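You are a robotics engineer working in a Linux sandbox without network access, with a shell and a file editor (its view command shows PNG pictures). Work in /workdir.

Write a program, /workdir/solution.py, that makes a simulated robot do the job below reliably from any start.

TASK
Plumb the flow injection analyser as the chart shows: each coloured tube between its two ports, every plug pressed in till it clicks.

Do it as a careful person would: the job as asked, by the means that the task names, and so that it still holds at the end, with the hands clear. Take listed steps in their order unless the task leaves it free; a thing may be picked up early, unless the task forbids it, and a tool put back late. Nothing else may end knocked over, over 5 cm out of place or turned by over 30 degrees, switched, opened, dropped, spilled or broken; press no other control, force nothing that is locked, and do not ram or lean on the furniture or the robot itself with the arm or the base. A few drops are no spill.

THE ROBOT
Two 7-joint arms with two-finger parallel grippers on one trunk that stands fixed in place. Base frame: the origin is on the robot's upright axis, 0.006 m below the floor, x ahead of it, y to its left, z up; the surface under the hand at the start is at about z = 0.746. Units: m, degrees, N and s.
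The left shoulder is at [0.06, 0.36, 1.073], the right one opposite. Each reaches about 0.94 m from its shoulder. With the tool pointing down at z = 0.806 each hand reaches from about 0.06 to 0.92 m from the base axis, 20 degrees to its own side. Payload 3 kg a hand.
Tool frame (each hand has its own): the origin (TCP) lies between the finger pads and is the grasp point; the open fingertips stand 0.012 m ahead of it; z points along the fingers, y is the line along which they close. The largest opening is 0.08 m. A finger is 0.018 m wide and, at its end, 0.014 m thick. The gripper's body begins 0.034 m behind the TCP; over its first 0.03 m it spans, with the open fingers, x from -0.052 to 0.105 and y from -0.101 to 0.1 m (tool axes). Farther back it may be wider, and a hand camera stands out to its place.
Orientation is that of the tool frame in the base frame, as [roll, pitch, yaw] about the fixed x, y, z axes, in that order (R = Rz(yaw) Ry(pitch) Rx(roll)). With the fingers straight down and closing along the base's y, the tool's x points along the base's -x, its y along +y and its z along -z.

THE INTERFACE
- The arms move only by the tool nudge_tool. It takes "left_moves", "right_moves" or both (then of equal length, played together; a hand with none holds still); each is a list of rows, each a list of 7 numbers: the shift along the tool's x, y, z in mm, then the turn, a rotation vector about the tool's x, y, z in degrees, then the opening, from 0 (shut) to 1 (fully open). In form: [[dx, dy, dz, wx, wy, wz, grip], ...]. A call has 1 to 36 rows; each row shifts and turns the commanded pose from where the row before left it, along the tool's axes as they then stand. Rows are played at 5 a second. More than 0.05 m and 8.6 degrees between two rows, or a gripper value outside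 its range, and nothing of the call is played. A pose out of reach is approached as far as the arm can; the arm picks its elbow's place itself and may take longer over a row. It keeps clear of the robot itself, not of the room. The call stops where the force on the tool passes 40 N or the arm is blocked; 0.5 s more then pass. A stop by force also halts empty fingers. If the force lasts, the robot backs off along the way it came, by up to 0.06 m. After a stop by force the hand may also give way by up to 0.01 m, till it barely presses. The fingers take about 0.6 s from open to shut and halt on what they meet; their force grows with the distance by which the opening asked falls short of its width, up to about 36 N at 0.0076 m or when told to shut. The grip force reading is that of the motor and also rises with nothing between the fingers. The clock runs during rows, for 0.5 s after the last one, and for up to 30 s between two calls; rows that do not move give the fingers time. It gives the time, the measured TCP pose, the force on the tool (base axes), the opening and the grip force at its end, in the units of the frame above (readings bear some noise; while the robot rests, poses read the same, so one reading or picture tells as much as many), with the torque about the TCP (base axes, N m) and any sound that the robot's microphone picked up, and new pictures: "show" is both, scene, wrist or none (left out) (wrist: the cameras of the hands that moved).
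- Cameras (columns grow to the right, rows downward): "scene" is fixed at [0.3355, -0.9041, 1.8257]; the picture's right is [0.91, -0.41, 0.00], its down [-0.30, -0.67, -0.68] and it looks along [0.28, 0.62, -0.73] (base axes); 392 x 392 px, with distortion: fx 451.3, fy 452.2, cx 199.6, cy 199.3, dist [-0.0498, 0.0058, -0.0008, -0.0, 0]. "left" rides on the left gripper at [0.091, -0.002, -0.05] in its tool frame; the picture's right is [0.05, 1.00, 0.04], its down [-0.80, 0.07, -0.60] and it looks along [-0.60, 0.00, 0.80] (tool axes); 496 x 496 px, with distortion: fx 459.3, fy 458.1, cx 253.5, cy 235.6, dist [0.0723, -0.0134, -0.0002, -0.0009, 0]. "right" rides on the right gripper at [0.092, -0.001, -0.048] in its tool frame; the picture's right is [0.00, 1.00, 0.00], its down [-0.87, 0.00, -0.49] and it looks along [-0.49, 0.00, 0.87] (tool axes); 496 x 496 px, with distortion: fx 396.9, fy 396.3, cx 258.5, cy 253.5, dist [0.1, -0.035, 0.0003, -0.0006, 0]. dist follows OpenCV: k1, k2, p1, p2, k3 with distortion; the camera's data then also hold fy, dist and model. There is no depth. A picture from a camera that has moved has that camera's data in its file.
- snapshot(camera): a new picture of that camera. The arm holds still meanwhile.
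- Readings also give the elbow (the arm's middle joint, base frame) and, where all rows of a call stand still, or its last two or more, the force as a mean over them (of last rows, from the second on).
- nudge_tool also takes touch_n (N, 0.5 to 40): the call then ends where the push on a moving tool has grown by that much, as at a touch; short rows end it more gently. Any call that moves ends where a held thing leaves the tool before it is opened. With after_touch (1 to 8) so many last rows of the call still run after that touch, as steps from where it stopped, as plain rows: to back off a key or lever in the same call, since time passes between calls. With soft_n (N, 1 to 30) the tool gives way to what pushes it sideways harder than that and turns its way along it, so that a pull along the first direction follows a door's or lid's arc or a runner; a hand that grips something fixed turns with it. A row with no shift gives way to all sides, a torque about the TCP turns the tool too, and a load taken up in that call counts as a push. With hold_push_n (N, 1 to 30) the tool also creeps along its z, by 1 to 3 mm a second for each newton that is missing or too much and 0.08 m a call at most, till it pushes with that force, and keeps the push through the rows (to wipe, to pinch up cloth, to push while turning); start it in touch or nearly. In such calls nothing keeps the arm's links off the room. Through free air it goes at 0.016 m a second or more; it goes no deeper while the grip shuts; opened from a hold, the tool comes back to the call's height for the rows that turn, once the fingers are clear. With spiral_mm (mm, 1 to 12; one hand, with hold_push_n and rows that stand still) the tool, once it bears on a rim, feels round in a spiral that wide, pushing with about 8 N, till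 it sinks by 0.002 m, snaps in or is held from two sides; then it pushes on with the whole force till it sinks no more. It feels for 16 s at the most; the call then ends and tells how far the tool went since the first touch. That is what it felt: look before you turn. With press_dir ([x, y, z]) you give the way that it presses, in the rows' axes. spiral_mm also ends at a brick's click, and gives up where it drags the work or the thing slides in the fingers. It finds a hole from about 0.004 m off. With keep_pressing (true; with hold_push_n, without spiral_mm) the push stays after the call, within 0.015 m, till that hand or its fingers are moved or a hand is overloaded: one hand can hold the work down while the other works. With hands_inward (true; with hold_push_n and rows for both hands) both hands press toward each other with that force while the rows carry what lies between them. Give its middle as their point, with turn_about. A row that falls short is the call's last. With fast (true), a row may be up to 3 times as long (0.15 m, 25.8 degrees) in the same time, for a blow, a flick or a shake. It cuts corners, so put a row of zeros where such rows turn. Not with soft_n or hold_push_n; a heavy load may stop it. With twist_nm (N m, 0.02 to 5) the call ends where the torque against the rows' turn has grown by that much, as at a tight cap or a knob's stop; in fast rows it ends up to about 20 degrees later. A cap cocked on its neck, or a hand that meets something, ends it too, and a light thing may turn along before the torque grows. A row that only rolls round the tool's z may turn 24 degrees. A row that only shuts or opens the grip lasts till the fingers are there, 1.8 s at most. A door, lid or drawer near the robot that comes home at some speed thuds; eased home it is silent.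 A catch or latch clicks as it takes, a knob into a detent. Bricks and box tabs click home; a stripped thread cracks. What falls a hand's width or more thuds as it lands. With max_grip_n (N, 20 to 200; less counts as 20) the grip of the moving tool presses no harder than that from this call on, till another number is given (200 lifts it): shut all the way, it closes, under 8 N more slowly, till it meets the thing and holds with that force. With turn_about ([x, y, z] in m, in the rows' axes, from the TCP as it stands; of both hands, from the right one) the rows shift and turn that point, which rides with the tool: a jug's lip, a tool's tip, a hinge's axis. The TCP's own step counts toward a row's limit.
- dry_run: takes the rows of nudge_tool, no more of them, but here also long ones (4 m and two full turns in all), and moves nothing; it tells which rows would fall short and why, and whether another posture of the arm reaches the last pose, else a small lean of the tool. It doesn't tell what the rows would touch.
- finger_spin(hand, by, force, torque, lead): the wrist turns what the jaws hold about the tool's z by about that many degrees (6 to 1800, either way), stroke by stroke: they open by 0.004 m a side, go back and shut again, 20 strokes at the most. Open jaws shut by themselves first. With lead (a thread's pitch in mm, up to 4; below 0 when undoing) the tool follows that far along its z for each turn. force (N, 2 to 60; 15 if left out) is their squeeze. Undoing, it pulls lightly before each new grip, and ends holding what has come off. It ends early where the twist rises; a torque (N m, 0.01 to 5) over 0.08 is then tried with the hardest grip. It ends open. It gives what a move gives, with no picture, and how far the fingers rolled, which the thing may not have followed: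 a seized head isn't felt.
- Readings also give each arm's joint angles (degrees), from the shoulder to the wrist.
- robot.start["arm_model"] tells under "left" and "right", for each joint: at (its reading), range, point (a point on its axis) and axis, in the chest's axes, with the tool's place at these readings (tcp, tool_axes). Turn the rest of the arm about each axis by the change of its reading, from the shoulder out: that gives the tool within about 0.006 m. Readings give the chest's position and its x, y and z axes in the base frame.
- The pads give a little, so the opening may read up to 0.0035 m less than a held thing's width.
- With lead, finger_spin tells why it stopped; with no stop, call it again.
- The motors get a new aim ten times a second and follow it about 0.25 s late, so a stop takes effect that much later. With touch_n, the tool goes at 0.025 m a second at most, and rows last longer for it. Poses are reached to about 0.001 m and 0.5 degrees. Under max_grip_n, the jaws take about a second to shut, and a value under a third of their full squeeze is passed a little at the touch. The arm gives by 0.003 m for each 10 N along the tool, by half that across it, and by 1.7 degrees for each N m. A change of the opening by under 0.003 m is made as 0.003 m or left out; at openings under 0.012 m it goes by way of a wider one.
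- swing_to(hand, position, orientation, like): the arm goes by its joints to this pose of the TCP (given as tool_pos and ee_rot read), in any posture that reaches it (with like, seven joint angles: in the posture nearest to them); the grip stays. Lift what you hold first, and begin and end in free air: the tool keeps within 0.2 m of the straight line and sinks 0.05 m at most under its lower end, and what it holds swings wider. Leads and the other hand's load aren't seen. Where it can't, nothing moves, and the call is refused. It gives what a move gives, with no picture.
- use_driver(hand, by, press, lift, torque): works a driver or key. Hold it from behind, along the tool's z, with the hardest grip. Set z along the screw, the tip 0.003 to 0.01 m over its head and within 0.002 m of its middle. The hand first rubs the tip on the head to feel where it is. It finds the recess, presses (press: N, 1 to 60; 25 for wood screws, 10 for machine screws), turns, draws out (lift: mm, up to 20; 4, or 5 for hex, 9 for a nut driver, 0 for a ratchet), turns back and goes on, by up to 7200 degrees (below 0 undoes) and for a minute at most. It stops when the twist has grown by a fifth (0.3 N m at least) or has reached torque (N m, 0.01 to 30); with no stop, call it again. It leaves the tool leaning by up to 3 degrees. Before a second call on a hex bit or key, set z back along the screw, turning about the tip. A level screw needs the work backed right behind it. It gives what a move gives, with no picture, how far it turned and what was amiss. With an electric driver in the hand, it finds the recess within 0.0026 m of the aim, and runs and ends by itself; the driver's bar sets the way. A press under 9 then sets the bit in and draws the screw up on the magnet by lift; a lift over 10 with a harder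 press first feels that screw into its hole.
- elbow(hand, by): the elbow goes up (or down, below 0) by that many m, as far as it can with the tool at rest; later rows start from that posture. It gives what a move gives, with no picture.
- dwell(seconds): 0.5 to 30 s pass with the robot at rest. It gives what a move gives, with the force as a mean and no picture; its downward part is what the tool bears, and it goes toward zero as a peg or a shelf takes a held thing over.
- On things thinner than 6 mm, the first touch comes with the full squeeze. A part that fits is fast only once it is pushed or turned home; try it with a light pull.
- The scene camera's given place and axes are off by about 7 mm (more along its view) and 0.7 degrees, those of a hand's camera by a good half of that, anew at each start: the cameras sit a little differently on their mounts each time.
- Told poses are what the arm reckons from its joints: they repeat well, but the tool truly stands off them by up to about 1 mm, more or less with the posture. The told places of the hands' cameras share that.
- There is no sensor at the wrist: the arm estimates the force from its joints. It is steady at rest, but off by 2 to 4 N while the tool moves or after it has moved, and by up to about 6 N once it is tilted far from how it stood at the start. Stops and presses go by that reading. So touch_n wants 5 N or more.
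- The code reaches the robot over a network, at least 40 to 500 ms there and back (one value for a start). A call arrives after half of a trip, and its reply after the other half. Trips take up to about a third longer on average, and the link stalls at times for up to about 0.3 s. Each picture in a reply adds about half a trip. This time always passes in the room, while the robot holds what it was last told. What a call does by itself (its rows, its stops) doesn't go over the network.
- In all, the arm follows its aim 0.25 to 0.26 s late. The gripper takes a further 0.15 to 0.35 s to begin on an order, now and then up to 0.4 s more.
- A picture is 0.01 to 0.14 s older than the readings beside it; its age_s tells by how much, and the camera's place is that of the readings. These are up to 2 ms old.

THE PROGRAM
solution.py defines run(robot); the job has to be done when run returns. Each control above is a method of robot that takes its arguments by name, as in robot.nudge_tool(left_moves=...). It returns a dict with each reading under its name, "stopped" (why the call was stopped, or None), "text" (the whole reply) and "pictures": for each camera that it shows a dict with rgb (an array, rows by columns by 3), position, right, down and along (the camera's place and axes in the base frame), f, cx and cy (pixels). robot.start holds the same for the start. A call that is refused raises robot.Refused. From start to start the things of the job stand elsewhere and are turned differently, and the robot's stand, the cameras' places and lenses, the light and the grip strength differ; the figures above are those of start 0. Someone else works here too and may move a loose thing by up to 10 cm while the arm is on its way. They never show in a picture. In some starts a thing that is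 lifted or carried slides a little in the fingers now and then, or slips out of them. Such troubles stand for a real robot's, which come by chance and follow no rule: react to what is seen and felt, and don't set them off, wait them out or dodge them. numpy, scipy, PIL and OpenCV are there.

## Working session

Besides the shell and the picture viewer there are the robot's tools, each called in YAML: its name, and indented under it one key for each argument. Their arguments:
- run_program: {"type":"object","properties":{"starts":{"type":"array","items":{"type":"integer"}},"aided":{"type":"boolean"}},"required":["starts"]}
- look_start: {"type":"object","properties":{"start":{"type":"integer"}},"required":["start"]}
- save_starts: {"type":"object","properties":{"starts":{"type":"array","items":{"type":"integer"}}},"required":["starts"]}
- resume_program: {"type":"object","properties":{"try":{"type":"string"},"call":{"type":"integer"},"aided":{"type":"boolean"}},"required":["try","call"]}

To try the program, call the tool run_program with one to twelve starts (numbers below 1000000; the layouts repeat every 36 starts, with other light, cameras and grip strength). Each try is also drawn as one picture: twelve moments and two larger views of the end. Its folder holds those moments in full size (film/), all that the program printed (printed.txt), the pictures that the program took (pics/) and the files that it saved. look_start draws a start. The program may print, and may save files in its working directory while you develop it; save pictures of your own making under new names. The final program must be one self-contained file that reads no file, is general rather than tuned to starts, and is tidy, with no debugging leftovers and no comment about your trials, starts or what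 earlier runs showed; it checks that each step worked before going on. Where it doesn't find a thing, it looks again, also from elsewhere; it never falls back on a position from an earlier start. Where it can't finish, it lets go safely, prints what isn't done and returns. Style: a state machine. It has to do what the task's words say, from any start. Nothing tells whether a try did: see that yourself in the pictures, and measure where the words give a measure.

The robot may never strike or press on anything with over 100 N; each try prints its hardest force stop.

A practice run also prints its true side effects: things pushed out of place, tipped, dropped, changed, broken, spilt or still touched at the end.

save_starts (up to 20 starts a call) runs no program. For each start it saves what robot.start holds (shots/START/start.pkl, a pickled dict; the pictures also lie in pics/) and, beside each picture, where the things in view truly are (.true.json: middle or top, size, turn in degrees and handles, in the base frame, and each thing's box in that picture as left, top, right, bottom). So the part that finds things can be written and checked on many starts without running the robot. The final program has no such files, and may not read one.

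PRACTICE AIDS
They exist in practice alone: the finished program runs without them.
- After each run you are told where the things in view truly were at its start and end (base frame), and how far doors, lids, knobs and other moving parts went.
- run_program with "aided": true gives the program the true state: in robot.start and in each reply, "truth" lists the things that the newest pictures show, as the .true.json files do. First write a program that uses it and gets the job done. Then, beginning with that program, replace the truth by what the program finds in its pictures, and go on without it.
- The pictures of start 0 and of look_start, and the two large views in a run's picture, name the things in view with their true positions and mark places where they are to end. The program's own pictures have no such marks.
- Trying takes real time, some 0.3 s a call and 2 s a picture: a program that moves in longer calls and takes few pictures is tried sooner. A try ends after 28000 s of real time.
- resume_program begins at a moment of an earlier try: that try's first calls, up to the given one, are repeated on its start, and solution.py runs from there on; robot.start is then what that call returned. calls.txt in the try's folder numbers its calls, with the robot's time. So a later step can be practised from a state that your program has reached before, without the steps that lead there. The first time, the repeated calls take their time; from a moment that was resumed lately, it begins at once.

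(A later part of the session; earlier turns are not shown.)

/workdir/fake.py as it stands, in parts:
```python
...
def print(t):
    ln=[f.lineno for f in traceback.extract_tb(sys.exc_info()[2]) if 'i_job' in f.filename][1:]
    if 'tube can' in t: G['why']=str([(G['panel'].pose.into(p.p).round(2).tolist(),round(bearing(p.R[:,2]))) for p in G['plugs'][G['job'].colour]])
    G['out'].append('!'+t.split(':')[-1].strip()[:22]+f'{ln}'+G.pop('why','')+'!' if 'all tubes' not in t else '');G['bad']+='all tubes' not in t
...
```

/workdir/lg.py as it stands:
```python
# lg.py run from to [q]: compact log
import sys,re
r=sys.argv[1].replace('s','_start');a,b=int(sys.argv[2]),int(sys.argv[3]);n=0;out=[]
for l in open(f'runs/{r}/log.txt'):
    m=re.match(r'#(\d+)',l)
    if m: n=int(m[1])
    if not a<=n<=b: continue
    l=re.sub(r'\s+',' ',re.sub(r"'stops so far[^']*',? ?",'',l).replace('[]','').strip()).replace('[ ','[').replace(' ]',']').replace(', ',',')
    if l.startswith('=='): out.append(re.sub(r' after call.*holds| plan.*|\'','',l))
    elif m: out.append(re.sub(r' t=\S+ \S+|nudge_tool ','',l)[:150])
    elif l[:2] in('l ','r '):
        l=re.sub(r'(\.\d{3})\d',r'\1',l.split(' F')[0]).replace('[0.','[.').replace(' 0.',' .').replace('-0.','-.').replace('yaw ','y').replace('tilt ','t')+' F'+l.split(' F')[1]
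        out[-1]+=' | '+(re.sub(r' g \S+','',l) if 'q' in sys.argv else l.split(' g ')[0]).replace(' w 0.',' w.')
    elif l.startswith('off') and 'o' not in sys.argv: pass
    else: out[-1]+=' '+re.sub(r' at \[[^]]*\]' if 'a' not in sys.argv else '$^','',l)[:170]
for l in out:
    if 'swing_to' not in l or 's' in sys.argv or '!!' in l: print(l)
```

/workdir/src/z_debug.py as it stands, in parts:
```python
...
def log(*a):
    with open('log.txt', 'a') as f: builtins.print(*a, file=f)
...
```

View /workdir/v/a.png

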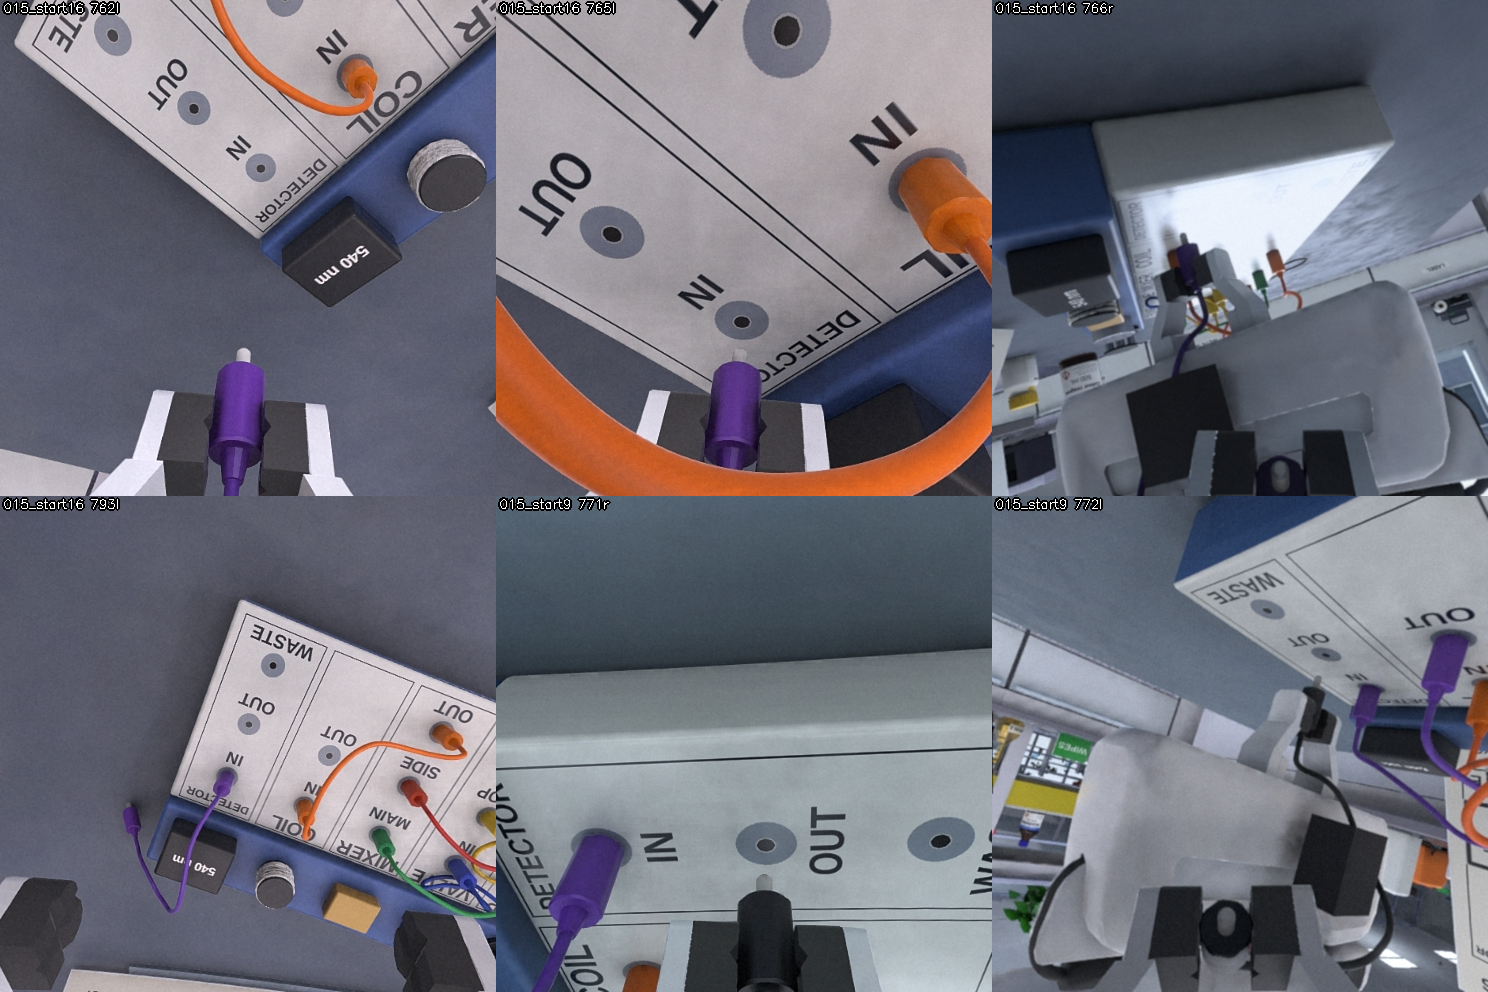

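```bash
cd /workdir && python lg.py 015s13 788 945 | grep -v "^#[0-9]* [12] to port" | cut -c1-250
```

```text
#788 6 | l [.556 .076 1.047] y-79 t99.1 F[1.1,-4.2,-4.1] w.0405
#789 look left fit82 swung v[789,787] 0.77 [0.76 0.79] d=[2.4 0.1 2.9] lean=[-4.2 -1.8] tilt 7.8
#790 5 | l [.557 .037 1.051] y-76 t103.8 F[0.6,-4.1,-4.1] w.0405
#791 1 | l [.557 .037 1.051] y-76 t103.8 F[0.7,-4.4,-4.0] w.0125
== black bring_first {right: (rear,[-0.0,-0.0,-10.0],-90),left: (front,[4.9,0.0,14.5],12)}
#792 7 | l [.522 .080 1.066] y-75 t76.0 F[1.5,-3.9,-1.5] w.0125 | r [.559 -.024 1.122] y83 t2.6 F[-0.4,-0.8,0.1] w.0125
#793 7 | l [.529 .059 1.087] y-74 t47.7 F[0.1,-0.4,0.1] w.0125 | r [.566 -.048 1.007] y75 t.1 F[0.3,-0.7,0.0] w.0125
#794 9 | l [.690 -.069 1.032] y-74 t48.3 F[1.1,-2.5,0.9] w.0125 | r [.728 -.177 .954] y75 t.1 F[0.0,0.5,0.9] w.0125
#795 look right
#796 6 | l [.690 -.068 .951] y-74 t48.1 F[0.1,-1.9,-0.1] w.0125 | r [.728 -.177 .872] y75 t.0 F[0.3,-0.4,1.5] w.0125
#797 5 | l [.689 -.068 .913] y-74 t47.9 F[0.7,-2.2,-1.6] w.0125 | r [.728 -.177 .834] y75 t.0 F[-1.1,-0.6,1.8] w.0125
== black line_up {right: (rear,[-0.0,-0.0,-10.0],-90),left: (front,[4.9,0.0,14.5],12)}
#798 look right
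#799 look left anchor False [0. 0. 0.] anchor True [-0.31 -1.18 0.] fit83 locate v[798,799] 0.74 [0.8 0.67] d=[0.3 0.1 -0.7] lean=[0.5 -0.4] tilt 0.7
#800 3 to port [-0.46 -0.16 -5.63] | r [.728 -.176 .827] y75 t.6 F[-0.6,-1.8,1.7] w.0125
== black press {right: (rear,[-0.2,-0.2,-9.3],-90),left: (front,[4.9,0.0,14.5],12)} mouth [0.7282 -0.177 0.8214]
#818 7 to port [-0.17 0.49 7.08] | r [.728 -.177 .814] y75 t.6 F[2.8,0.6,0.9] w.0125
== black draw_back {right: (rear,[-0.2,-0.2,-9.3],-90),left: (front,[4.9,0.0,14.5],12)}
#819 8 | r [.728 -.177 .840] y75 t.6 F[0.5,0.8,0.7] w.0127
#820 1 | r [.727 -.176 .833] y75 t.6 F[0.5,0.1,0.3] w.0127
== black line_up {right: (rear,[-0.2,-0.2,-9.3],-90),left: (front,[4.9,0.0,14.5],12)}
#821 look right
#822 look left anchor False [0. 0. 0.] anchor True [-0.27 -1.29 0.] fit84 locate v[821,822] 0.78 [0.81 0.76] d=[0.3 -0.4 0.2] lean=[-1.2 -1.2] tilt 1.7
== black press {right: (rear,[-0.7,0.0,-9.4],-91),left: (front,[4.9,0.0,14.5],12)} mouth [0.7282 -0.1765 0.8216]
== black draw_back {right: (rear,[-0.7,0.0,-9.4],-91),left: (front,[4.9,0.0,14.5],12)}
#834 8 | r [.727 -.176 .843] y75 t1.7 F[0.3,0.1,-0.2] w.0125
#835 2 | r [.729 -.176 .834] y75 t1.7 F[0.6,-1.7,1.1] w.0125
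== black line_up {right: (rear,[-0.7,0.0,-9.4],-91),left: (front,[4.9,0.0,14.5],12)}
#836 look right
#837 look left anchor False [0. 0. 0.] anchor True [-0.3 -1.33 0.] fit85 locate v[836,837] 0.77 [0.81 0.75] d=[-0.3 0.5 0.4] lean=[0.1 1.2] tilt 1.2
#838 3 to port [1.09 0.31 -5.95] | r [.727 -.177 .827] y75 t1.2 F[-0.2,-0.5,2.1] w.0125
== black press {right: (rear,[-0.4,-0.3,-9.8],-91),left: (front,[4.9,0.0,14.5],12)} mouth [0.7284 -0.1769 0.822]
#844 5 {'touch_n': 6} to port [-0.13 -0.21 1.85] | r [.728 -.176 .820] y75 t1.0 F[-1.1,0.2,4.7] w.0125
#845 3 {'hold_push_n': 9,'spiral_mm': 2,'press_dir': [-0.010471784116245789,-0.013961414783938586,0.9998476987194868]} ['the right tool went since the to port [-0.64 -0.05 4.95] | r [.729 -.176 .817] y75 t1.1 F[-7.3,-6.5,10.8] w.0127
#855 5 to port [-1.09 -2.73 11.16] | r [.729 -.174 .810] y75 t.7 F[-6.2,-2.3,9.6] w.013
== black draw_back {right: (rear,[-0.4,-0.3,-9.8],-91),left: (front,[4.9,0.0,14.5],12)}
#856 8 | r [.729 -.173 .831] y75 t.8 F[0.1,-0.3,-0.2] w.0127
#857 1 | r [.728 -.176 .834] y75 t.8 F[-0.1,-0.2,1.5] w.0127
== black line_up {right: (rear,[-0.4,-0.3,-9.8],-91),left: (front,[4.9,0.0,14.5],12)}
#858 look right
#859 look left anchor False [0. 0. 0.] anchor True [-0.29 -1.36 0.] fit86 locate v[858,859] 0.64 [0.73 0.58] d=[1.2 -0.2 -4.7] lean=[5.6 -0.3] tilt 5.6
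#860 4 to port [-1.14 0.77 -5.66] | r [.729 -.177 .823] y75 t5.5 F[0.2,-0.9,0.8] w.0127
== black press {right: (rear,[-1.0,-0.1,-5.2],-85),left: (front,[4.9,0.0,14.5],12)} mouth [0.7284 -0.1762 0.8173]
#866 5 {'touch_n': 6} to port [-0.14 -0.03 2.24] | r [.728 -.176 .815] y75 t5.5 F[-2.1,-2.3,7.0] w.0127
#867 3 {'hold_push_n': 9,'spiral_mm': 3,'press_dir': [0.09410831331851433,-0.013900215688582122,0.9954649212142814]} ['the right tool went since the f to port [-0.78 0.34 4.43] | r [.729 -.176 .812] y75 t4.8 F[0.4,0.2,1.7] w.013
#878 7 to port [-0.5 0.47 8.13] | r [.729 -.176 .809] y75 t4.9 F[-2.9,-2.7,3.0] w.013
== black draw_back {right: (rear,[-1.0,-0.1,-5.2],-85),left: (front,[4.9,0.0,14.5],12)}
#879 8 | r [.730 -.176 .834] y75 t4.8 F[0.2,-1.4,-0.3] w.013 !! black,draw_back: the plug doesn't go in
== black take_stock {right: (rear,[-1.0,-0.1,-5.2],-85),left: (front,[4.9,0.0,14.5],12)}
#880 dwell 0 {'seconds': 1.0}
#881 10 | l [.69 -.067 1.033] y-74 t47.8 F[1.0,-1.8,-0.7] w.0125 | r [.729 -.176 .954] y75 t4.8 F[-0.8,-1.1,0.0] w.013
== black bring_first {right: (rear,[-1.0,-0.1,-5.2],-85),left: (front,[4.9,0.0,14.5],12)}
#882 9 | l [.530 .059 1.087] y-74 t47.8 F[1.9,-2.0,-1.1] w.0125 | r [.568 -.047 1.002] y75 t5.3 F[-0.4,-1.3,-0.2] w.0127
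#883 9 | l [.689 -.069 1.033] y-74 t48.1 F[-0.4,-1.8,-1.7] w.0125 | r [.729 -.176 .949] y75 t5.3 F[0.7,-0.1,1.1] w.0127
#884 look right
#885 6 | l [.690 -.068 .952] y-74 t48.1 F[0.7,-2.2,0.3] w.0125 | r [.728 -.176 .867] y75 t5.3 F[-0.4,0.2,0.5] w.0127
#886 5 | l [.689 -.069 .913] y-74 t48.1 F[0.1,-2.7,0.8] w.0125 | r [.728 -.176 .829] y75 t5.3 F[0.0,-1.3,1.5] w.0127
== black line_up {right: (rear,[-1.0,-0.1,-5.2],-85),left: (front,[4.9,0.0,14.5],12)}
#887 look right
#888 look left anchor False [0. 0. 0.] anchor True [-0.04 -1.45 0.] fit87 locate v[887,888] 0.67 [0.76 0.54] d=[0.2 0.1 -1.5] lean=[0.3 0.6] tilt 0.7
#889 3 to port [-0.37 -0.04 -6.18] | r [.728 -.176 .822] y75 t5.3 F[0.2,-0.9,1.7] w.0127
== black press {right: (rear,[-1.2,-0.2,-3.7],-85),left: (front,[4.9,0.0,14.5],12)} mouth [0.7285 -0.1761 0.8158]
#908 2 ['heard: snap'] to port [-0.14 0.85 6.83] | r [.728 -.177 .809] y75 t6.0 F[-0.4,0.9,32.2] w.013
#909 7 to port [-0.15 0.84 6.82] | r [.728 -.176 .809] y75 t5.4 F[-0.1,-0.2,0.6] w.013
== black release {right: (rear,[-1.2,-0.2,-3.7],-85),left: (front,[4.9,0.0,14.5],12)}
#910 1 | r [.728 -.176 .81] y75 t5.4 F[-0.8,-0.8,-0.3] w.021
#911 3 | r [.728 -.176 .833] y75 t5.4 F[-0.3,-0.9,0.5] w.021
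#912 1 | r [.728 -.176 .833] y75 t5.4 F[-0.2,-0.9,0.4] w.04
#913 10 | r [.728 -.176 .943] y75 t5.4 F[-0.2,-1.3,0.3] w.04
== black hand_over {left: (front,[4.9,0.0,14.5],12)}
#914 25 | l [.727 -.062 .914] y-90 t43.7 F[-0.1,-2.0,-0.3] w.0125 | r [.728 -.195 .991] y-90 t57.8 F[0.3,-3.0,0.0] w.03
#915 look right fit88 locate v[915] 0.59 [0.65] d=[4.5 -0.9 -1.4] lean=[35.7 -6.1] tilt 97.0 !! black,hand_over: the plug has turned in the fingers
== black take_stock {left: (front,[-9.4,3.1,12.5],51)}
#916 dwell 0 {'seconds': 1.0}
#917 1 | r [.728 -.195 .991] y-90 t57.9 F[0.4,-3.4,0.1] w.03
#918 8 | r [.728 -.264 1.033] y-90 t57.8 F[-0.6,-1.7,-0.7] w.03
== black hand_over {left: (front,[-9.4,3.1,12.5],51)}
#919 9 | l [.732 -.065 .911] y-95 t82.1 F[0.3,6.3,17.6] w.0125 | r [.727 -.181 1.010] y-90 t48.1 F[0.3,-2.5,-0.2] w.03
#921 4 | l [.733 -.065 .910] y-94 t82.3 F[0.9,9.3,19.8] w.0125 | r [.728 -.182 1.011] y-90 t48.1 F[-0.1,-2.2,-0.5] w.03
#922 look right fit89 locate v[922] 0.41 [0.43] d=[-0.2 -0.6 0.] lean=[-4.8 -3.9] tilt 57.3
#923 9 | r [.742 -.100 1.057] y-87 t48.4 F[0.3,-3.6,-0.5] w.03
#924 13 | r [.735 -.099 .948] y-87 t48.5 F[1.0,-1.9,0.8] w.03
#925 look right fit90 locate v[925,922] 0.47 [0.67 0.34] d=[-3.1 0.9 -0.6] lean=[-20.2 4.4] tilt 36.4 !! black,hand_over: the plug has turned in the fingers
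== black take_stock {left: (front,[0.1,2.6,14.7],25)}
#926 dwell 0 {'seconds': 1.0}
#927 1 | r [.736 -.098 .947] y-87 t48.4 F[0.1,-2.0,0.5] w.03
#928 8 | r [.743 -.158 1.001] y-87 t48.4 F[-0.2,-3.1,-0.5] w.03
== black hand_over {left: (front,[0.1,2.6,14.7],25)}
#929 6 | l [.686 -.079 .897] y-82 t71.4 F[1.5,-2.9,-0.1] w.0127 | r [.735 -.194 .991] y-70 t58.3 F[-0.2,-1.9,-0.3] w.03
#930 4 | l [.691 -.071 .908] y-80 t66.4 F[0.4,-2.1,-1.9] w.0127 | r [.733 -.195 .991] y-70 t57.7 F[1.4,-2.4,-0.8] w.03
#931 look right fit91 locate v[931] 0.63 [0.64] d=[0.7 -0.7 0.1] lean=[5.3 0.4] tilt 62.5
#932 8 | r [.708 -.141 1.040] y-71 t62.5 F[-0.3,-2.2,-0.9] w.03
#933 13 | r [.702 -.112 .935] y-71 t62.6 F[-0.1,-3.0,-1.9] w.03
#934 look right fit92 locate v[934,931] 0.65 [0.67 0.65] d=[0.5 -0.3 -1.] lean=[-1.4 -2.3] tilt 62.7
#935 4 | r [.695 -.091 .923] y-70 t62.8 F[-0.8,-3.8,-0.4] w.03
#936 1 | r [.696 -.091 .923] y-70 t62.8 F[0.2,-4.0,-0.7] w.0125
#937 1 | l [.691 -.071 .908] y-80 t66.4 F[-0.5,-3.2,-1.9] w.0297
#938 6 | l [.690 -.020 .904] y-80 t66.4 F[-1.2,-2.6,-1.0] w.0297
== black bring_second {right: (rear,[0.0,0.0,-9.3],-90)}
#939 9 | l [.603 .082 .999] y-70 t37.3 F[0.7,-1.2,0.9] w.0297 | r [.696 -.153 .932] y-36 t31.2 F[1.6,-1.6,1.3] w.0125
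#940 9 | l [.604 .081 .998] y-70 t37.3 F[1.3,-0.8,1.2] w.0297 | r [.678 -.176 .931] y-1 t.2 F[-0.7,-0.6,0.2] w.0125
#941 look right
#942 6 | l [.604 .002 .977] y-70 t37.7 F[0.2,-1.4,0.7] w.0297 | r [.678 -.176 .871] y-1 t.1 F[-0.2,-0.1,1.2] w.0125
#943 5 | l [.602 .001 .938] y-70 t37.7 F[0.5,-1.9,2.3] w.0297 | r [.678 -.176 .833] y-1 t.1 F[0.4,-1.1,1.4] w.0125
== black line_up {right: (rear,[0.0,0.0,-9.3],-90)}
#944 look right
#945 look left TRACK moved [-0.6 1.5 0.] 0.0 TRACK moved [0.3 -1.5 0.] 0.0 anchor True [0. 0. 0.] anchor True [0.25 -1.55 0.] fit93 locate v[944,945] 0.41 [0.6 0.25] d=[-2.7 0.2 0.8] lean=[-19.3 -2.] tilt 19.8
```

```bash
cd /workdir && cat src/d_plug.py src/c_colour.py
```

```text
# ---------------------------------------------------------------- plugs

# A plug's frame sits in the middle of its body, with z toward the tip.
BODY_RADIUS, BODY_HALF = 0.00675, 0.011
TIP_RADIUS, TIP_LENGTH = 0.0021, 0.009

Fit = namedtuple("Fit", "plug score scores")
SURE = 0.42  # the score from which a fit is believed
LYING, NEARBY, SWUNG = (0.0005, 0.0015, 0.0015, 3, 8), (0.003, 0.003, 0.003, 15, 15), (0.005, 0.005, 0.004, 8, 8)
WORK_AREA = np.array([(0.2, -0.75), (0.97, 0.75)])


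def outline_marks():
    """Marks on a plug's outline: place along it, radius, angle round it, and which end (0: a side)."""
    tip = BODY_HALF + TIP_LENGTH
    marks = [(t, BODY_RADIUS, a, 0) for t in np.linspace(-0.85, 0.85, 8) * BODY_HALF for a in (0, 180)]
    marks += [(end * (BODY_HALF - 0.0001), BODY_RADIUS - 0.0002, a, end)
              for end in (-1, 1) for a in (20, 36, 50, 63, 117, 130, 144, 160)]
    marks += [(tip - t, TIP_RADIUS, a, 0) for t in (0.0015, 0.003, 0.006) for a in (0, 180)]
    marks += [(tip - 0.0002, TIP_RADIUS - 0.0004, a, 1) for a in (35, 70, 90, 110, 145)]
    return np.array(marks).T


MARKS = outline_marks()
ON_TIP = MARKS[1] <= TIP_RADIUS
FRONT_RIM = (MARKS[3] == 1) & ~ON_TIP


class Witness:
    """Judges by one view how well a plug of one colour fits at given poses."""

    def __init__(self, view, palette, colour, scale):
        self.view, self.scale, self.black = view, scale, colour == "black"
        self.rgb = rgb = cv2.GaussianBlur(view.rgb.astype(np.float32), (0, 0), 0.7)
        like = palette.likeness(rgb, colour, np.median(rgb))
        self.image = np.dstack([like, np.log(rgb + 12.0)])

    def blobs(self, distance):
        """A picture that is bright where there is a patch of the colour as thick as a plug this far away."""
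        size = BODY_RADIUS * self.view.focal[0] / distance
        like = self.image[..., 0]
        return cv2.GaussianBlur(like, (0, 0), 0.7 * size) - cv2.GaussianBlur(like, (0, 0), 2.2 * size)

    def outline(self, middles, axes, marks=MARKS):
        """For each pose, the marks' places and their outward directions across the line of sight."""
        along, radius, angle, end = marks[:, :, None]
        axes = axes[:, None]
        cores = middles[:, None] + axes * along * self.scale
        sight = unit(cores - self.view.eye.p)
        facing = (sight * axes).sum(-1, keepdims=True)
        side, away, ahead = unit(np.cross(axes, sight)), unit(sight - facing * axes), unit(axes - facing * sight)
        cos, sin = np.cos(np.radians(angle)), np.sin(np.radians(angle)) * end
        places = cores + radius * self.scale * (cos * side - sin * np.sign(facing) * away)
        return places, unit(cos * (np.abs(facing) + 0.05) * side + sin * ahead)

    def weights(self, middle, axis):
        """Which marks can be judged: those in the picture and not behind a hand."""
        places, outward = (part[0] for part in self.outline(middle[None], axis[None]))
        eye = self.view.eye.p
        seen = self.view.shows(places, 3.0)
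        for body in self.view.bodies:
            seen &= ~body.hides(eye, places - 0.001 * outward)
            if self.black:
                seen &= ON_TIP | ~body.hides(eye, eye + 1.5 * (places + 0.001 * outward - eye), PADS)
        return seen.astype(float)

    def across(self, places, outward, blur, rim=0.0, on_tip=ON_TIP):
        """The likeness inside and outside each mark, and how brightness and tint change across it."""
        blur = max(blur, 1.3 * norm(places[0, 0] - self.view.eye.p) / self.view.focal[0])
        inner, outer = (self.view.sample(places + outward * np.where(on_tip, way * min(blur, 0.0016), by)[:, None],
                                         self.image) for way, by in ((-1, -blur - rim), (1, blur)))
        change = outer[..., 1:] - inner[..., 1:]
        contrast = change.mean(-1)
        return inner, outer, contrast, 2 * norm(change - contrast[..., None])

    def judge(self, middles, axes, blur):
        """For each pose and mark, how much the picture changes across the outline as it should."""
        inner, outer, contrast, tint = self.across(*self.outline(middles, axes), blur)
        body = inner[..., 0] - outer[..., 0]
        tip = (1 - inner[..., 0]) * np.maximum(np.tanh(np.abs(contrast) / 0.35), outer[..., 0])
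        if self.black:
            body = np.tanh((np.maximum(contrast, -0.5 * contrast) + tint) / 0.35) * (0.3 + 0.7 * inner[..., 0])
            light = inner[..., 1:].mean(-1)
            paler = np.clip((light - light[:, ~ON_TIP].mean(1, keepdims=True) - 0.15) / 0.45, 0, 1)
            tip = paler * np.tanh(np.abs(contrast) / 0.25) * 1.3 - 0.3
        return np.where(ON_TIP, tip, body)

    def pixels(self, plug):
        return self.view.project(self.outline(plug.p[None], plug.R[None, :, 2])[0][0])

    def edges(self, plug, reach):
        """For each mark, the picture's edge within `reach` pixels: its place, its normal and its weight."""
        places, outward = (part[0] for part in self.outline(plug.p[None], plug.R[None, :, 2]))
        pixels = self.view.project(places)
        normals = unit(self.view.project(places + 0.0005 * outward) - pixels)
        offsets = np.arange(-60, 61) / 10
        lines = np.clip(pixels[:, None] + offsets[:, None] * normals[:, None], -10, 2000).astype(np.float32)
        profiles = cv2.remap(self.rgb, lines[..., 0], lines[..., 1], cv2.INTER_CUBIC, borderMode=cv2.BORDER_REPLICATE)
        slopes = norm(ndimage.gaussian_filter1d(profiles, 3, axis=1, order=1)) * 10
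        crests = slopes * (slopes == ndimage.maximum_filter1d(slopes, 9, axis=1))
        crests = crests / (crests + 8) * np.exp(-(offsets / reach) ** 2)
        weights = crests.max(1) * self.weights(plug.p, plug.R[:, 2])
        return pixels + offsets[crests.argmax(1), None] * normals, normals, weights


class AirWitness(Witness):
    """For a hanging plug, whose gloss mirrors the floor: the colour may end at the front face's near rim."""

    def judge(self, middles, axes, blur):
        if self.black:
            return super().judge(middles, axes, blur)

        def body(inner, outer, contrast, tint):
            edge = np.tanh((np.maximum(contrast, -0.5 * contrast) + tint) / 0.35)
            return 0.7 * inner[..., 0] + 0.3 * edge * np.tanh(4 * inner[..., 0]) - 1.1 * outer[..., 0]

        inner, outer, contrast, tint = self.across(*self.outline(middles, axes), blur, 0.0005)
        tip = (1 - inner[..., 0]) * np.maximum(np.tanh((np.abs(contrast) + tint) / 0.25), 0.8 * outer[..., 0])
        scores = np.where(ON_TIP, tip, body(inner, outer, contrast, tint))
        near_rim, inward = self.outline(middles, axes, MARKS[:, FRONT_RIM] * np.c_[[1, 1, -1, 1]])
        mirrored = body(*self.across(near_rim, -inward, blur, 0.0005, ON_TIP[FRONT_RIM]))
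        scores[:, FRONT_RIM] = np.maximum(scores[:, FRONT_RIM], 0.9 * mirrored)
        return scores


def fit_plug(witnesses, guess, spread, seeds=1):
    """The plug's pose that suits the views best, searched round a guess.

    `spread` tells how unsure the guess is: along its x, y and z, and in its lean toward x and y.
    Where the views disagree a little, as the arms do, the first one is trusted.
    """
    rng = np.random.default_rng(0)
    spread = np.array([*spread[:3], *np.radians(spread[3:]), 0.0007])
    grain = np.array([1, 1, 1, 1 / BODY_HALF, 1 / BODY_HALF, 1]) / spread
    sights = [guess.p - witness.view.eye.p for witness in witnesses]
    slacks = unit(np.cross(sights[0], sights))

    def poses(u):
        by = np.atleast_2d(u) * spread
        return guess.out(by[:, :3]), unit(np.column_stack([by[:, 3:5], np.ones(len(by))])) @ guess.R.T, by[:, 5:]

    def judge(u, about, blur):
        (middle,), (axis,), _ = poses(about)
        middles, axes, loose = poses(u)
        weights = [witness.weights(middle, axis) for witness in witnesses]
        sums = np.array([witness.judge(middles + loose * slack, axes, blur) @ weight
                         for witness, slack, weight in zip(witnesses, slacks, weights)])
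        counts = np.sum(weights, axis=1)
        doubt = (0.004 * u * u + np.maximum(np.abs(u) - 3.5, 0) ** 2).sum(-1)
        return sums.sum(0) / max(counts.sum(), 15.0) - doubt, sums / np.maximum(counts, 10.0)[:, None]

    def refine(mean):
        cover = np.diag(np.minimum(0.003 * grain, 1.0) ** 2)
        for blur in np.geomspace(0.003, 0.0001, 16):
            u = rng.multivariate_normal(mean, cover, 160)
            best = u[np.argsort(judge(u, mean, blur)[0])[-20:]]
            cover = 0.3 * cover + 0.8 * (best - mean).T @ (best - mean) / len(best)
            mean = best.mean(0)
        (score,), scores = judge(mean, mean, 0.0008)
        (middle,), (axis,), _ = poses(mean)
        return Fit(Pose(middle, frame(axis, guess.R[:, 0])), float(score), scores[:, 0])

    starts = [np.zeros(6)]
    if seeds > 1:
        u = rng.normal(size=(1500 * seeds, 6)) * [1, 1, 1, 0.6, 0.6, 0]
        u = u[np.argsort(-judge(u, starts[0], 0.004)[0])]
        while len(starts) < seeds and len(u):
            starts.append(u[0])
            u = u[norm((u - u[0]) / grain) > 0.01]
    return max(map(refine, starts), key=lambda fit: fit.score)


def sharpen(witnesses, plug, slack):
    """Sets a roughly fitted plug on the pictures' edges; the later views may be off by about `slack`."""
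    def posed(x):
        return Pose(plug.out(0.002 * x[:3]), frame(plug.R @ [0.1 * x[3], 0.1 * x[4], 1.0], plug.R[:, 0]))

    def misses(x):
        out = [x]
        for later, witness, (pixels, normals, weights) in zip(range(len(edges)), witnesses, edges):
            seen = witness.pixels(posed(x).shifted(slack * x[5:8] * bool(later)))
            out.append((((seen - pixels) * normals).sum(1) + 0.2 * x[8 + later]) * weights / 0.4)
        return np.concatenate(out)

    x = np.zeros(8 + len(witnesses))
    for reach in (4.0, 2.5, 1.5):
        edges = [witness.edges(posed(x), reach) for witness in witnesses]
        x = least_squares(misses, x, loss="cauchy", f_scale=reach / 1.5, max_nfev=20).x
    return posed(x)


def locate(witnesses, guess, spreads, slack):
    """Fits a plug closely round a guess; if that fits badly, farther round it."""
    fit = fit_plug(witnesses, guess, spreads[0])
    if fit.score < 0.6:
        fit = max(fit, fit_plug(witnesses, guess, spreads[1], 4), key=lambda other: other.score + 0.08 * (other is fit))
    return fit._replace(plug=sharpen(witnesses, fit.plug, slack))


def find_lying(witness, panel, screens, decoys):
    """The plugs of the witness's colour that lie on the table or on the panel, the surest first.

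    Places behind the screens and near the decoys are passed over.
    """
    view, scale = witness.view, witness.scale
    spots = peaks(witness.blobs(view.eye.p[2] - panel.table), 0.18, 11)
    if not len(spots):
        return []
    low, high = (view.onto(spots[:, ::-1], z + BODY_RADIUS * scale) for z in (panel.table, panel.z))
    places = np.where(panel.covers(high)[:, None], high, low)
    usable = np.all((places[:, :2] > WORK_AREA[0]) & (places[:, :2] < WORK_AREA[1]), axis=1)
    usable &= cdist(places, np.reshape(decoys, (-1, 3))).min(1, initial=1.0) > 0.05
    for body in (*view.bodies, *screens):
        usable &= ~body.hides(view.eye.p, places)
    shifts = level_grid((-0.008, 0.009), (-0.008, 0.009), 0.0, 0.002).reshape(-1, 3)
    shifts, axes = map(np.array, zip(*itertools.product(shifts, map(heading, range(0, 360, 12)))))
    guesses = []
    for place in places[usable]:
        scores = witness.judge(place + shifts, axes, 0.002).mean(1)
        guesses.append((scores.max(), place + shifts[scores.argmax()], axes[scores.argmax()]))
    found = []
    for _, place, axis in sorted(guesses, key=lambda guess: -guess[0])[:5]:
        fit = max((fit_plug([witness], Pose(place, frame(way * axis, UP)), LYING) for way in (1, -1)),
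                  key=lambda fit: fit.score + 0.005 * len(trace_tube(witness, fit.plug, 0.05)))
        tube = len(trace_tube(witness, fit.plug, 0.1))
        if fit.score > SURE and tube > 1 and all(norm(fit.plug.p - known.plug.p) > 0.01 for known in found):
            found.append(fit._replace(score=fit.score + 0.015 * tube))
    found.sort(key=lambda fit: -fit.score)
    return [fit for fit in found if norm(fit.plug.p - found[0].plug.p) < 0.23 and fit.score > found[0].score - 0.3][:2]


def find_hanging(witnesses, holder):
    """The plug, lying any way, that these views show in the air under the holder's fingers; or None."""
    rng = np.random.default_rng(0)
    layers = [level_grid((-0.12, 0.12), (-0.12, 0.12), z, 0.004) for z in np.arange(-0.27, -0.03, 0.004)]
    grid = holder + np.array(layers)
    flat = grid.reshape(len(grid), -1, 3)
    likely = np.min([witness.view.sample(flat, witness.blobs(norm(holder - 0.16 * UP - witness.view.eye.p)))
                     * witness.view.shows(flat) for witness in witnesses], axis=0).reshape(grid.shape[:3])
    likely *= norm(grid - holder) > 0.06
    guesses = []
    for spot in sorted(map(tuple, peaks(likely, 0.1, 5)), key=lambda spot: -likely[spot])[:20]:
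        places, axes = grid[spot] + 0.003 * rng.normal(size=(2500, 3)), unit(rng.normal(size=(2500, 3)) - 0.5 * UP)
        scores = sum(witness.judge(places, axes, 0.0025).mean(1) for witness in witnesses)
        guesses.append((scores.max(), places[scores.argmax()], axes[scores.argmax()]))
    fits = [fit_plug(witnesses, Pose(place, frame(way * axis, EX)), NEARBY)
            for _, place, axis in sorted(guesses, key=lambda guess: -guess[0])[:4] for way in (1, -1)]
    fits = [fit for fit in fits if fit.score > SURE and norm(fit.plug.p - holder) > 0.05]
    return max(fits, key=lambda fit: fit.score - 3 * fit.plug.backed(-0.02).p[2], default=None)


def trace_tube(witness, plug, length):
    """Poses along the lying tube from this plug on, 5 mm apart, as far as it shows."""
    place, way = plug.backed(BODY_HALF + 0.006).p, bearing(-plug.R[:, 2])
    lowest = plug.p[2] - BODY_RADIUS + 0.0018
    ahead = np.array([0.003, 0.006, 0.009, 0.012])[:, None]
    poses = []
    while 0.005 * len(poses) < length:
        ways = way + np.arange(-36, 37, 3)
        lines = place + ahead * np.array([heading(way) for way in ways])[:, None]
        seen = witness.view.sample(lines, witness.image)[..., 0].mean(1)
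        seen -= seen.min()
        if seen.max() < 0.1 or not witness.view.shows(lines).all():
            break
        way = np.average(ways, weights=seen ** 4)
        place = place + 0.005 * heading(way) - UP * min(0.0007, place[2] - lowest)
        poses.append(Pose(place, frame(-heading(way), UP)))
    return poses


# ---------------------------------------------------------------- colours and the chart

# Hue, how far the hue may stray, and saturation, under white light.
TINTS = {
    "red": (1, 12, 0.7),
    "orange": (21, 12, 0.78),
    "yellow": (45, 13, 0.8),
    "green": (139, 40, 0.6),
    "blue": (228, 20, 0.68),
    "purple": (263, 22, 0.58),
}
COLOURS = (*TINTS, "black")


def chroma(rgb):
    """Colour without brightness, as a complex number: mixes of two colours lie on a line."""
    return rgb @ np.exp(2j * np.pi * np.arange(3) / 3) / (rgb.sum(-1) + 0.03)


class Palette:
    """How one camera shows the tubes' colours; learnt from the panel and the table."""

    def __init__(self, views, panel):
        top = panel.pose.out(level_grid((-0.07, 0.07), (-0.15, 0.15), 0.0, 0.003))
        table = level_grid((0.3, 0.85), (-0.55, 0.55), panel.table, 0.01)
        white, ground = (np.concatenate([view.sample(grid)[view.shows(grid)] for view in views])
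                         for grid in (top, table))
        self.white = np.percentile(white, 60, axis=0)
        self.ground = chroma(np.median(ground[ground.mean(1) < 0.75 * self.white.mean()], 0) / self.white)

    def likeness(self, rgb, colour, level):
        """0 to 1 for each pixel; black is judged against the brightness `level`."""
        rgb = np.asarray(rgb, np.float32)
        away = chroma(rgb / self.white) - self.ground
        if colour == "black":
            dark = np.clip((0.95 - rgb.mean(-1) / level) / 0.35, 0, 1)
            return (dark * np.clip((0.16 - np.abs(away)) / 0.05, 0, 1)).astype(np.float32)
        hue, stray, saturation = TINTS[colour]
        pure = cv2.cvtColor(np.float32([[[hue, saturation, 0.7]]]), cv2.COLOR_HSV2RGB)[0, 0]
        share = away / (chroma(pure) - self.ground)
        same_hue = 1 / (1 + (np.degrees(np.angle(share)) / stray) ** 6)
        return (np.clip((np.abs(share) - 0.15) / 0.5, 0, 1) * same_hue).astype(np.float32)


CHART_PITCH = np.array([0.066, 0.08])
CHART_HALF = np.array([0.16, 0.217, 0.004])
CHART_SLOPE, CHART_MIDDLE = 60.0, 0.137


def chart_pose(middle, yaw):
    """The chart's frame: like the panel's, but raised by the chart's slope."""
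    return Pose(np.array(middle, float), turn(UP, yaw) @ turn(EY, -CHART_SLOPE))


def read_chart(view, palette, panel):
    """Gives each colour's two ports and the chart's pose and half size; None if this view won't do."""
    step = 0.002
    plane = chart_pose([0.97, 0.0, panel.table + CHART_MIDDLE], 0.0)
    grid = level_grid((-0.2, 0.2), (-0.45, 0.45), 0.0, step)
    shade = view.sample(plane.out(grid)).min(-1)
    disc = np.tanh((np.hypot(*np.mgrid[-9:10, -9:10]) * step - 0.0115) / step).astype(np.float32)
    score = cv2.matchTemplate(np.pad(shade, 9, mode="edge"), disc, cv2.TM_CCOEFF_NORMED)
    dots = np.array([grid[i, j] for i, j in peaks(score * view.shows(plane.out(grid), 5), 0.6, 15)])
    pattern = fit_pattern(dots, CHART_PITCH, 0.03)
    if pattern is None:
        return None
    miss, index = cKDTree(dots).query([pattern.port(port) for port in PORTS])
    dots = plane.out(dots[index])
    around = level_grid((-0.003, 0.004), (-0.003, 0.004), 0.0, 0.003).reshape(-1, 3) @ plane.R.T
    inks = view.sample(dots[:, None] + around).mean(1) / palette.white
    hue, saturation, value = cv2.cvtColor(np.float32([inks]), cv2.COLOR_RGB2HSV)[0].T
    unlike = [np.abs(wrap(hue - tint[0])) + 90 * (saturation * value < 0.15) for tint in TINTS.values()]
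    unlike = np.repeat([*unlike, 200 * saturation * value], 2, axis=0)
    slots, chosen = linear_sum_assignment(unlike)
    if miss.max() > 0.025 or unlike[slots, chosen].max() > 25:
        return None
    links = {colour: (PORTS[chosen[2 * i]], PORTS[chosen[2 * i + 1]]) for i, colour in enumerate(COLOURS)}
    pattern = Panel([0, 0, 0, 0, *CHART_PITCH])
    printed = np.array([pattern.port(port) for port in PORTS])

    def standing(x):
        return chart_pose([x[0], x[1], panel.table + CHART_MIDDLE * x[3]], x[2])

    x = least_squares(lambda x: (view.project(standing(x).out(printed * x[3])) - view.project(dots)).ravel(),
                      [*plane.p[:2], 0.0, 1.0]).x
    return links, standing(x), CHART_HALF * x[3]
```

```bash
cd /workdir && python lg.py 015s13 801 835 | cut -c1-140;  python lg.py 015s13 890 909 | cut -c1-140
```

```text
#801 1 to port [-0.56 -0.36 -4.43] | r [.728 -.176 .825] y75 t.6 F[-0.6,-0.6,0.6] w.0125
#802 1 to port [-0.26 0.04 -3.73] | r [.728 -.177 .825] y75 t.6 F[-1.2,-1.3,2.6] w.0125
#803 1 to port [-0.26 -0.06 -3.23] | r [.728 -.176 .824] y75 t.6 F[-0.4,-0.9,3.7] w.0125
#804 1 to port [-0.16 -0.06 -2.83] | r [.728 -.176 .824] y75 t.6 F[-0.4,-1.3,4.0] w.0125
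#805 1 to port [0.69 0.23 -0.33] | r [.727 -.177 .821] y75 t.6 F[-0.5,-2.0,0.8] w.0125
== black press {right: (rear,[-0.2,-0.2,-9.3],-90),left: (front,[4.9,0.0,14.5],12)} mouth [0.7282 -0.177 0.8214]
#806 1 to port [0.34 0.04 0.07] | r [.727 -.177 .821] y75 t.6 F[-0.2,-1.0,1.6] w.0125
#807 1 to port [0.14 -0.16 0.27] | r [.728 -.176 .821] y75 t.6 F[-0.1,-1.1,3.1] w.0125
#808 2 to port [0.63 0.12 0.98] | r [.727 -.177 .820] y75 t.5 F[0.4,0.8,6.1] w.0125
#809 2 to port [0.23 0.32 2.18] | r [.727 -.177 .819] y75 t.5 F[0.3,-0.6,7.8] w.0125
#810 2 to port [0.22 0.2 2.48] | r [.727 -.177 .818] y75 t.6 F[2.4,-0.8,10.7] w.0125
#811 2 to port [0.12 0.3 3.28] | r [.727 -.177 .818] y75 t.6 F[0.6,-0.5,13.7] w.0125
#812 2 to port [0.01 0.37 4.08] | r [.727 -.177 .817] y75 t.7 F[2.5,0.6,17.4] w.0125
#813 2 to port [0.01 0.37 4.48] | r [.727 -.177 .816] y75 t.7 F[1.0,0.4,20.2] w.0125
#814 2 to port [-0. 0.35 5.98] | r [.727 -.177 .815] y75 t.9 F[3.9,0.3,20.3] w.0125
#815 2 to port [-0.1 0.45 6.78] | r [.727 -.177 .814] y75 t.9 F[2.6,0.2,24.1] w.0125
#816 2 to port [-0.18 0.47 6.98] | r [.727 -.177 .814] y75 t1.1 F[3.3,0.1,27.7] w.0125
#817 2 to port [-0.21 0.43 7.07] | r [.727 -.177 .814] y75 t1.1 F[2.6,-1.7,31.1] w.0125
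#818 7 to port [-0.17 0.49 7.08] | r [.728 -.177 .814] y75 t.6 F[2.8,0.6,0.9] w.0125
== black draw_back {right: (rear,[-0.2,-0.2,-9.3],-90),left: (front,[4.9,0.0,14.5],12)}
#819 8 | r [.728 -.177 .840] y75 t.6 F[0.5,0.8,0.7] w.0127
#820 1 | r [.727 -.176 .833] y75 t.6 F[0.5,0.1,0.3] w.0127
== black line_up {right: (rear,[-0.2,-0.2,-9.3],-90),left: (front,[4.9,0.0,14.5],12)}
#821 look right
#822 look left anchor False [0. 0. 0.] anchor True [-0.27 -1.29 0.] fit84 locate v[821,822] 0.78 [0.81 0.76] d=[0.3 -0.4 0.2] lean=[-1.2 -1.
#823 2 to port [-0.42 0.34 -6.44] | r [.728 -.176 .828] y75 t1.8 F[0.4,0.2,2.4] w.0127
#824 1 to port [-0.28 0.11 -5.64] | r [.728 -.176 .827] y75 t1.7 F[-0.5,0.1,1.2] w.0127
#825 1 to port [-0.18 0.41 -4.44] | r [.728 -.176 .826] y75 t1.7 F[-0.4,0.0,1.1] w.0127
#826 1 to port [0.02 0.41 -3.54] | r [.728 -.176 .825] y75 t1.7 F[0.1,0.8,1.7] w.0127
#827 1 to port [0.22 -0.69 -2.94] | r [.727 -.175 .824] y75 t1.7 F[0.8,0.0,5.1] w.0127
#828 1 to port [0.65 -0.33 -2.74] | r [.727 -.176 .824] y75 t1.6 F[1.8,0.8,6.4] w.0127
== black press {right: (rear,[-0.7,0.0,-9.4],-91),left: (front,[4.9,0.0,14.5],12)} mouth [0.7282 -0.1765 0.8216]
#829 1 to port [0.32 -0.39 -2.84] | r [.727 -.176 .824] y75 t1.7 F[-0.4,-0.5,8.8] w.0127
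#830 2 to port [0.82 0.01 0.16] | r [.727 -.176 .821] y75 t1.7 F[-0.5,-0.5,7.9] w.0127
#831 1 to port [0.82 0.01 0.16] | r [.727 -.176 .821] y75 t1.7 F[-1.7,-0.8,9.2] w.0127
#832 2 to port [0.66 -0.01 0.16] | r [.727 -.176 .821] y75 t1.8 F[-4.0,-1.6,14.5] w.0125
#833 1 to port [0.62 0.01 0.16] | r [.727 -.176 .821] y75 t1.7 F[-1.1,-0.6,7.2] w.0125
== black draw_back {right: (rear,[-0.7,0.0,-9.4],-91),left: (front,[4.9,0.0,14.5],12)}
#834 8 | r [.727 -.176 .843] y75 t1.7 F[0.3,0.1,-0.2] w.0125
#835 2 | r [.729 -.176 .834] y75 t1.7 F[0.6,-1.7,1.1] w.0125
== black line_up {right: (rear,[-0.7,0.0,-9.4],-91),left: (front,[4.9,0.0,14.5],12)}
#890 1 to port [-0.17 -0.44 -5.28] | r [.728 -.175 .821] y75 t5.3 F[-0.1,-0.8,1.7] w.0127
#891 1 to port [0.83 0.06 -4.18] | r [.727 -.176 .82] y75 t5.3 F[-0.4,-1.1,1.1] w.0127
#892 1 to port [-0.31 -0.33 -3.28] | r [.728 -.175 .819] y75 t5.3 F[0.0,-0.9,0.7] w.0127
#893 1 to port [-0.27 -0.14 -2.38] | r [.728 -.175 .818] y75 t5.3 F[0.3,-1.2,0.4] w.0127
#894 1 to port [0.73 0.26 -1.68] | r [.727 -.176 .817] y75 t5.3 F[1.1,-0.9,0.7] w.0127
== black press {right: (rear,[-1.2,-0.2,-3.7],-85),left: (front,[4.9,0.0,14.5],12)} mouth [0.7285 -0.1761 0.8158]
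#895 1 to port [0.59 0.27 -0.48] | r [.727 -.176 .816] y75 t5.3 F[1.2,-0.6,1.2] w.0127
#896 1 to port [0.49 0.27 -0.18] | r [.728 -.176 .816] y75 t5.3 F[1.0,-0.5,2.5] w.0127
#897 1 to port [0.18 0.13 0.52] | r [.728 -.176 .815] y75 t5.4 F[1.3,-0.5,4.1] w.0127
#898 1 to port [0.09 0.17 0.72] | r [.728 -.176 .815] y75 t5.3 F[1.0,-0.6,4.9] w.013
#899 2 to port [-0.16 0.44 1.52] | r [.728 -.176 .814] y75 t5.4 F[1.1,-0.4,7.6] w.0127
#900 2 to port [-0.16 0.64 2.42] | r [.728 -.176 .813] y75 t5.4 F[-0.5,0.0,10.4] w.013
#901 2 to port [-0.08 0.63 2.62] | r [.728 -.176 .813] y75 t5.5 F[1.8,-0.3,12.2] w.0127
#902 2 to port [0.22 0.33 3.22] | r [.728 -.176 .812] y75 t5.5 F[-0.1,-0.8,15.5] w.013
#903 2 to port [-0. 0.36 3.92] | r [.728 -.176 .811] y75 t5.5 F[0.3,-0.9,18.8] w.0127
#904 2 to port [-0.1 0.66 5.82] | r [.728 -.176 .81] y75 t5.5 F[-0.4,-0.2,20.1] w.013
#905 2 to port [-0.09 0.84 6.32] | r [.728 -.176 .809] y75 t5.6 F[0.4,0.1,22.6] w.013
#906 2 to port [-0.09 0.84 6.52] | r [.728 -.176 .809] y75 t5.6 F[-0.9,-0.3,25.1] w.013
#907 2 to port [-0.19 0.78 6.63] | r [.728 -.176 .809] y75 t5.9 F[-1.3,0.2,29.6] w.013
#908 2 ['heard: snap'] to port [-0.14 0.85 6.83] | r [.728 -.177 .809] y75 t6.0 F[-0.4,0.9,32.2] w.013
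#909 7 to port [-0.15 0.84 6.82] | r [.728 -.176 .809] y75 t5.4 F[-0.1,-0.2,0.6] w.013
== black release {right: (rear,[-1.2,-0.2,-3.7],-85),left: (front,[4.9,0.0,14.5],12)}
```

```bash
cd /workdir && cat > t_press.py <<'E'
import re,sys,glob
for d in sorted(glob.glob('runs/'+sys.argv[1]),key=lambda s:int(s.split('start')[1])):
    L=open(d+'/log.txt').read().split('\n== ')
    out=[]
    for b in L:
        h=b.split('\n')[0]
        if ' press ' not in h: continue
        col=h.split()[0][:3]; n=int(h.split('call ')[1].split()[0])
        F=[eval(x) for x in re.findall(r' F(\[[^\]]*\])',b)]
        tp=[[float(y) for y in x.split()] for x in re.findall(r'to port \[([^\]]*)\]',b)]
        ok='snap' in b
        fm=max(f[2] for f in F)
        out.append(f"{col}{'' if ok else '!'+str(n)}:{fm:.0f}/{tp[-1][2]:.1f}")
    print(d[5:],' '.join(out))
E
python t_press.py '015*'
```

```text
015_start4 blu:21/11.2 blu:18/9.2 yel:19/10.4 yel:18/7.6 red:19/8.8 red:19/9.6 gre:20/9.7 gre:19/10.8 ora:17/10.7 ora:18/6.9 pur:19/9.1 pur:16/10.6 bla:22/10.3 bla:19/9.2
015_start5 blu:19/8.6 blu:19/8.3 yel:19/7.1 yel:19/7.3 red:16/6.8 red:20/8.7 gre:20/8.5 gre:17/7.9 ora:20/8.5 ora:20/7.8 pur:20/8.1 pur!696:12/1.1 pur:18/7.0 bla:19/7.3 bla:21/8.6
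015_start6 blu:17/8.4 blu:17/7.1 yel:18/7.9 yel:20/8.2 red:19/9.3 red:15/7.0 gre:18/9.3 gre:18/8.8 ora:18/9.7 ora:18/9.4 pur:17/8.1 pur:18/8.7 bla:19/8.3 bla!927:14/0.4 bla:18/8.1
015_start7 blu:15/7.0 blu:18/7.2 yel:20/8.8 yel!225:11/0.8 yel:17/8.6 red:16/7.9 red:19/8.7 gre:21/7.4 gre:19/9.2 ora:18/8.9 ora:19/8.8 pur:20/8.3 pur:21/8.9 bla:20/7.6 bla:21/8.1
015_start8 blu:20/8.1 blu:17/8.2 yel:20/8.7 yel:18/8.4 red:22/8.4 red:19/7.9 gre:22/8.4 gre:22/8.2 ora:16/7.4 ora:20/8.4 pur:20/8.7 pur:28/11.5 bla:19/7.3 bla:18/8.2
015_start9 blu:19/7.9 blu:20/8.0 yel:20/8.2 yel:20/8.0 red:20/8.3 red:19/8.6 gre:18/8.0 gre:25/6.7 ora:18/8.7 ora:18/7.0 pur:17/8.7 pur:20/9.0 bla:20/8.1 bla:18/7.3 bla:19/8.1
015_start10 blu:20/8.1 blu:18/8.8 yel:20/7.9 yel:17/8.5 red:18/8.3 red:19/8.5 gre:20/7.6 gre:18/9.0 ora:20/9.0 ora:19/9.5 pur:20/10.0 pur:18/9.1 bla:18/8.7 bla:20/9.0
015_start11 blu:18/8.6 blu:17/8.3 yel:17/7.9 yel:18/8.1 red:17/8.0 red:19/9.2 gre:18/10.0 gre!493:33/7.4 gre!517:18/0.5 gre!534:32/7.2 gre:20/8.5 ora:20/8.4 ora:22/8.3 pur:22/7.9 pur:21/8.8 bla!905:13/0.9 bla!921:15/-2.4 bla!935:18/-0.4 bla:20/8.6 bla:17/7.7
015_start12 blu:21/7.9 blu:19/8.2 yel:18/7.9 yel:21/8.9 red:19/8.1 red:16/7.5 gre:22/8.3 gre:19/8.1 ora:19/8.3 ora:18/7.9 pur:18/7.6 pur:17/8.4 bla!816:12/0.5 bla:17/7.6 bla:17/7.2
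015_start13 blu:21/9.1 blu:17/8.8 yel:16/8.2 yel:18/9.1 red:22/9.4 red:21/9.0 gre:18/9.1 gre:16/8.9 ora:19/9.8 ora:22/8.7 pur:21/9.4 pur:20/8.0 bla!805:31/7.1 bla!828:14/0.2 bla!843:32/11.2 bla!865:32/8.1 bla:32/6.8 bla:18/8.7
015_start14 blu:14/9.2 blu:18/8.6 yel:17/8.4 yel:17/9.0 red:19/9.1 red:17/7.9 gre:16/9.3 gre:19/9.5 ora:19/9.1 ora:18/9.9 pur:19/9.0 pur:20/9.0 bla:20/9.1 bla:20/8.6
015_start16 blu:14/8.4 blu:20/8.3 yel:17/7.1 yel:13/7.3 red:19/8.8 red:16/8.8 gre:16/7.6 gre:18/8.4 ora:19/8.8 ora:19/8.4 pur:16/8.2 pur:21/7.5 pur:16/8.1 bla:20/7.3 bla:24/6.3 bla:19/6.6 bla:22/5.5 bla:21/7.7 bla:20/9.0 bla!1415:12/-0.9 bla!1430:15/-1.1 bla!1446:35/7.7 bla:16/7.5
```

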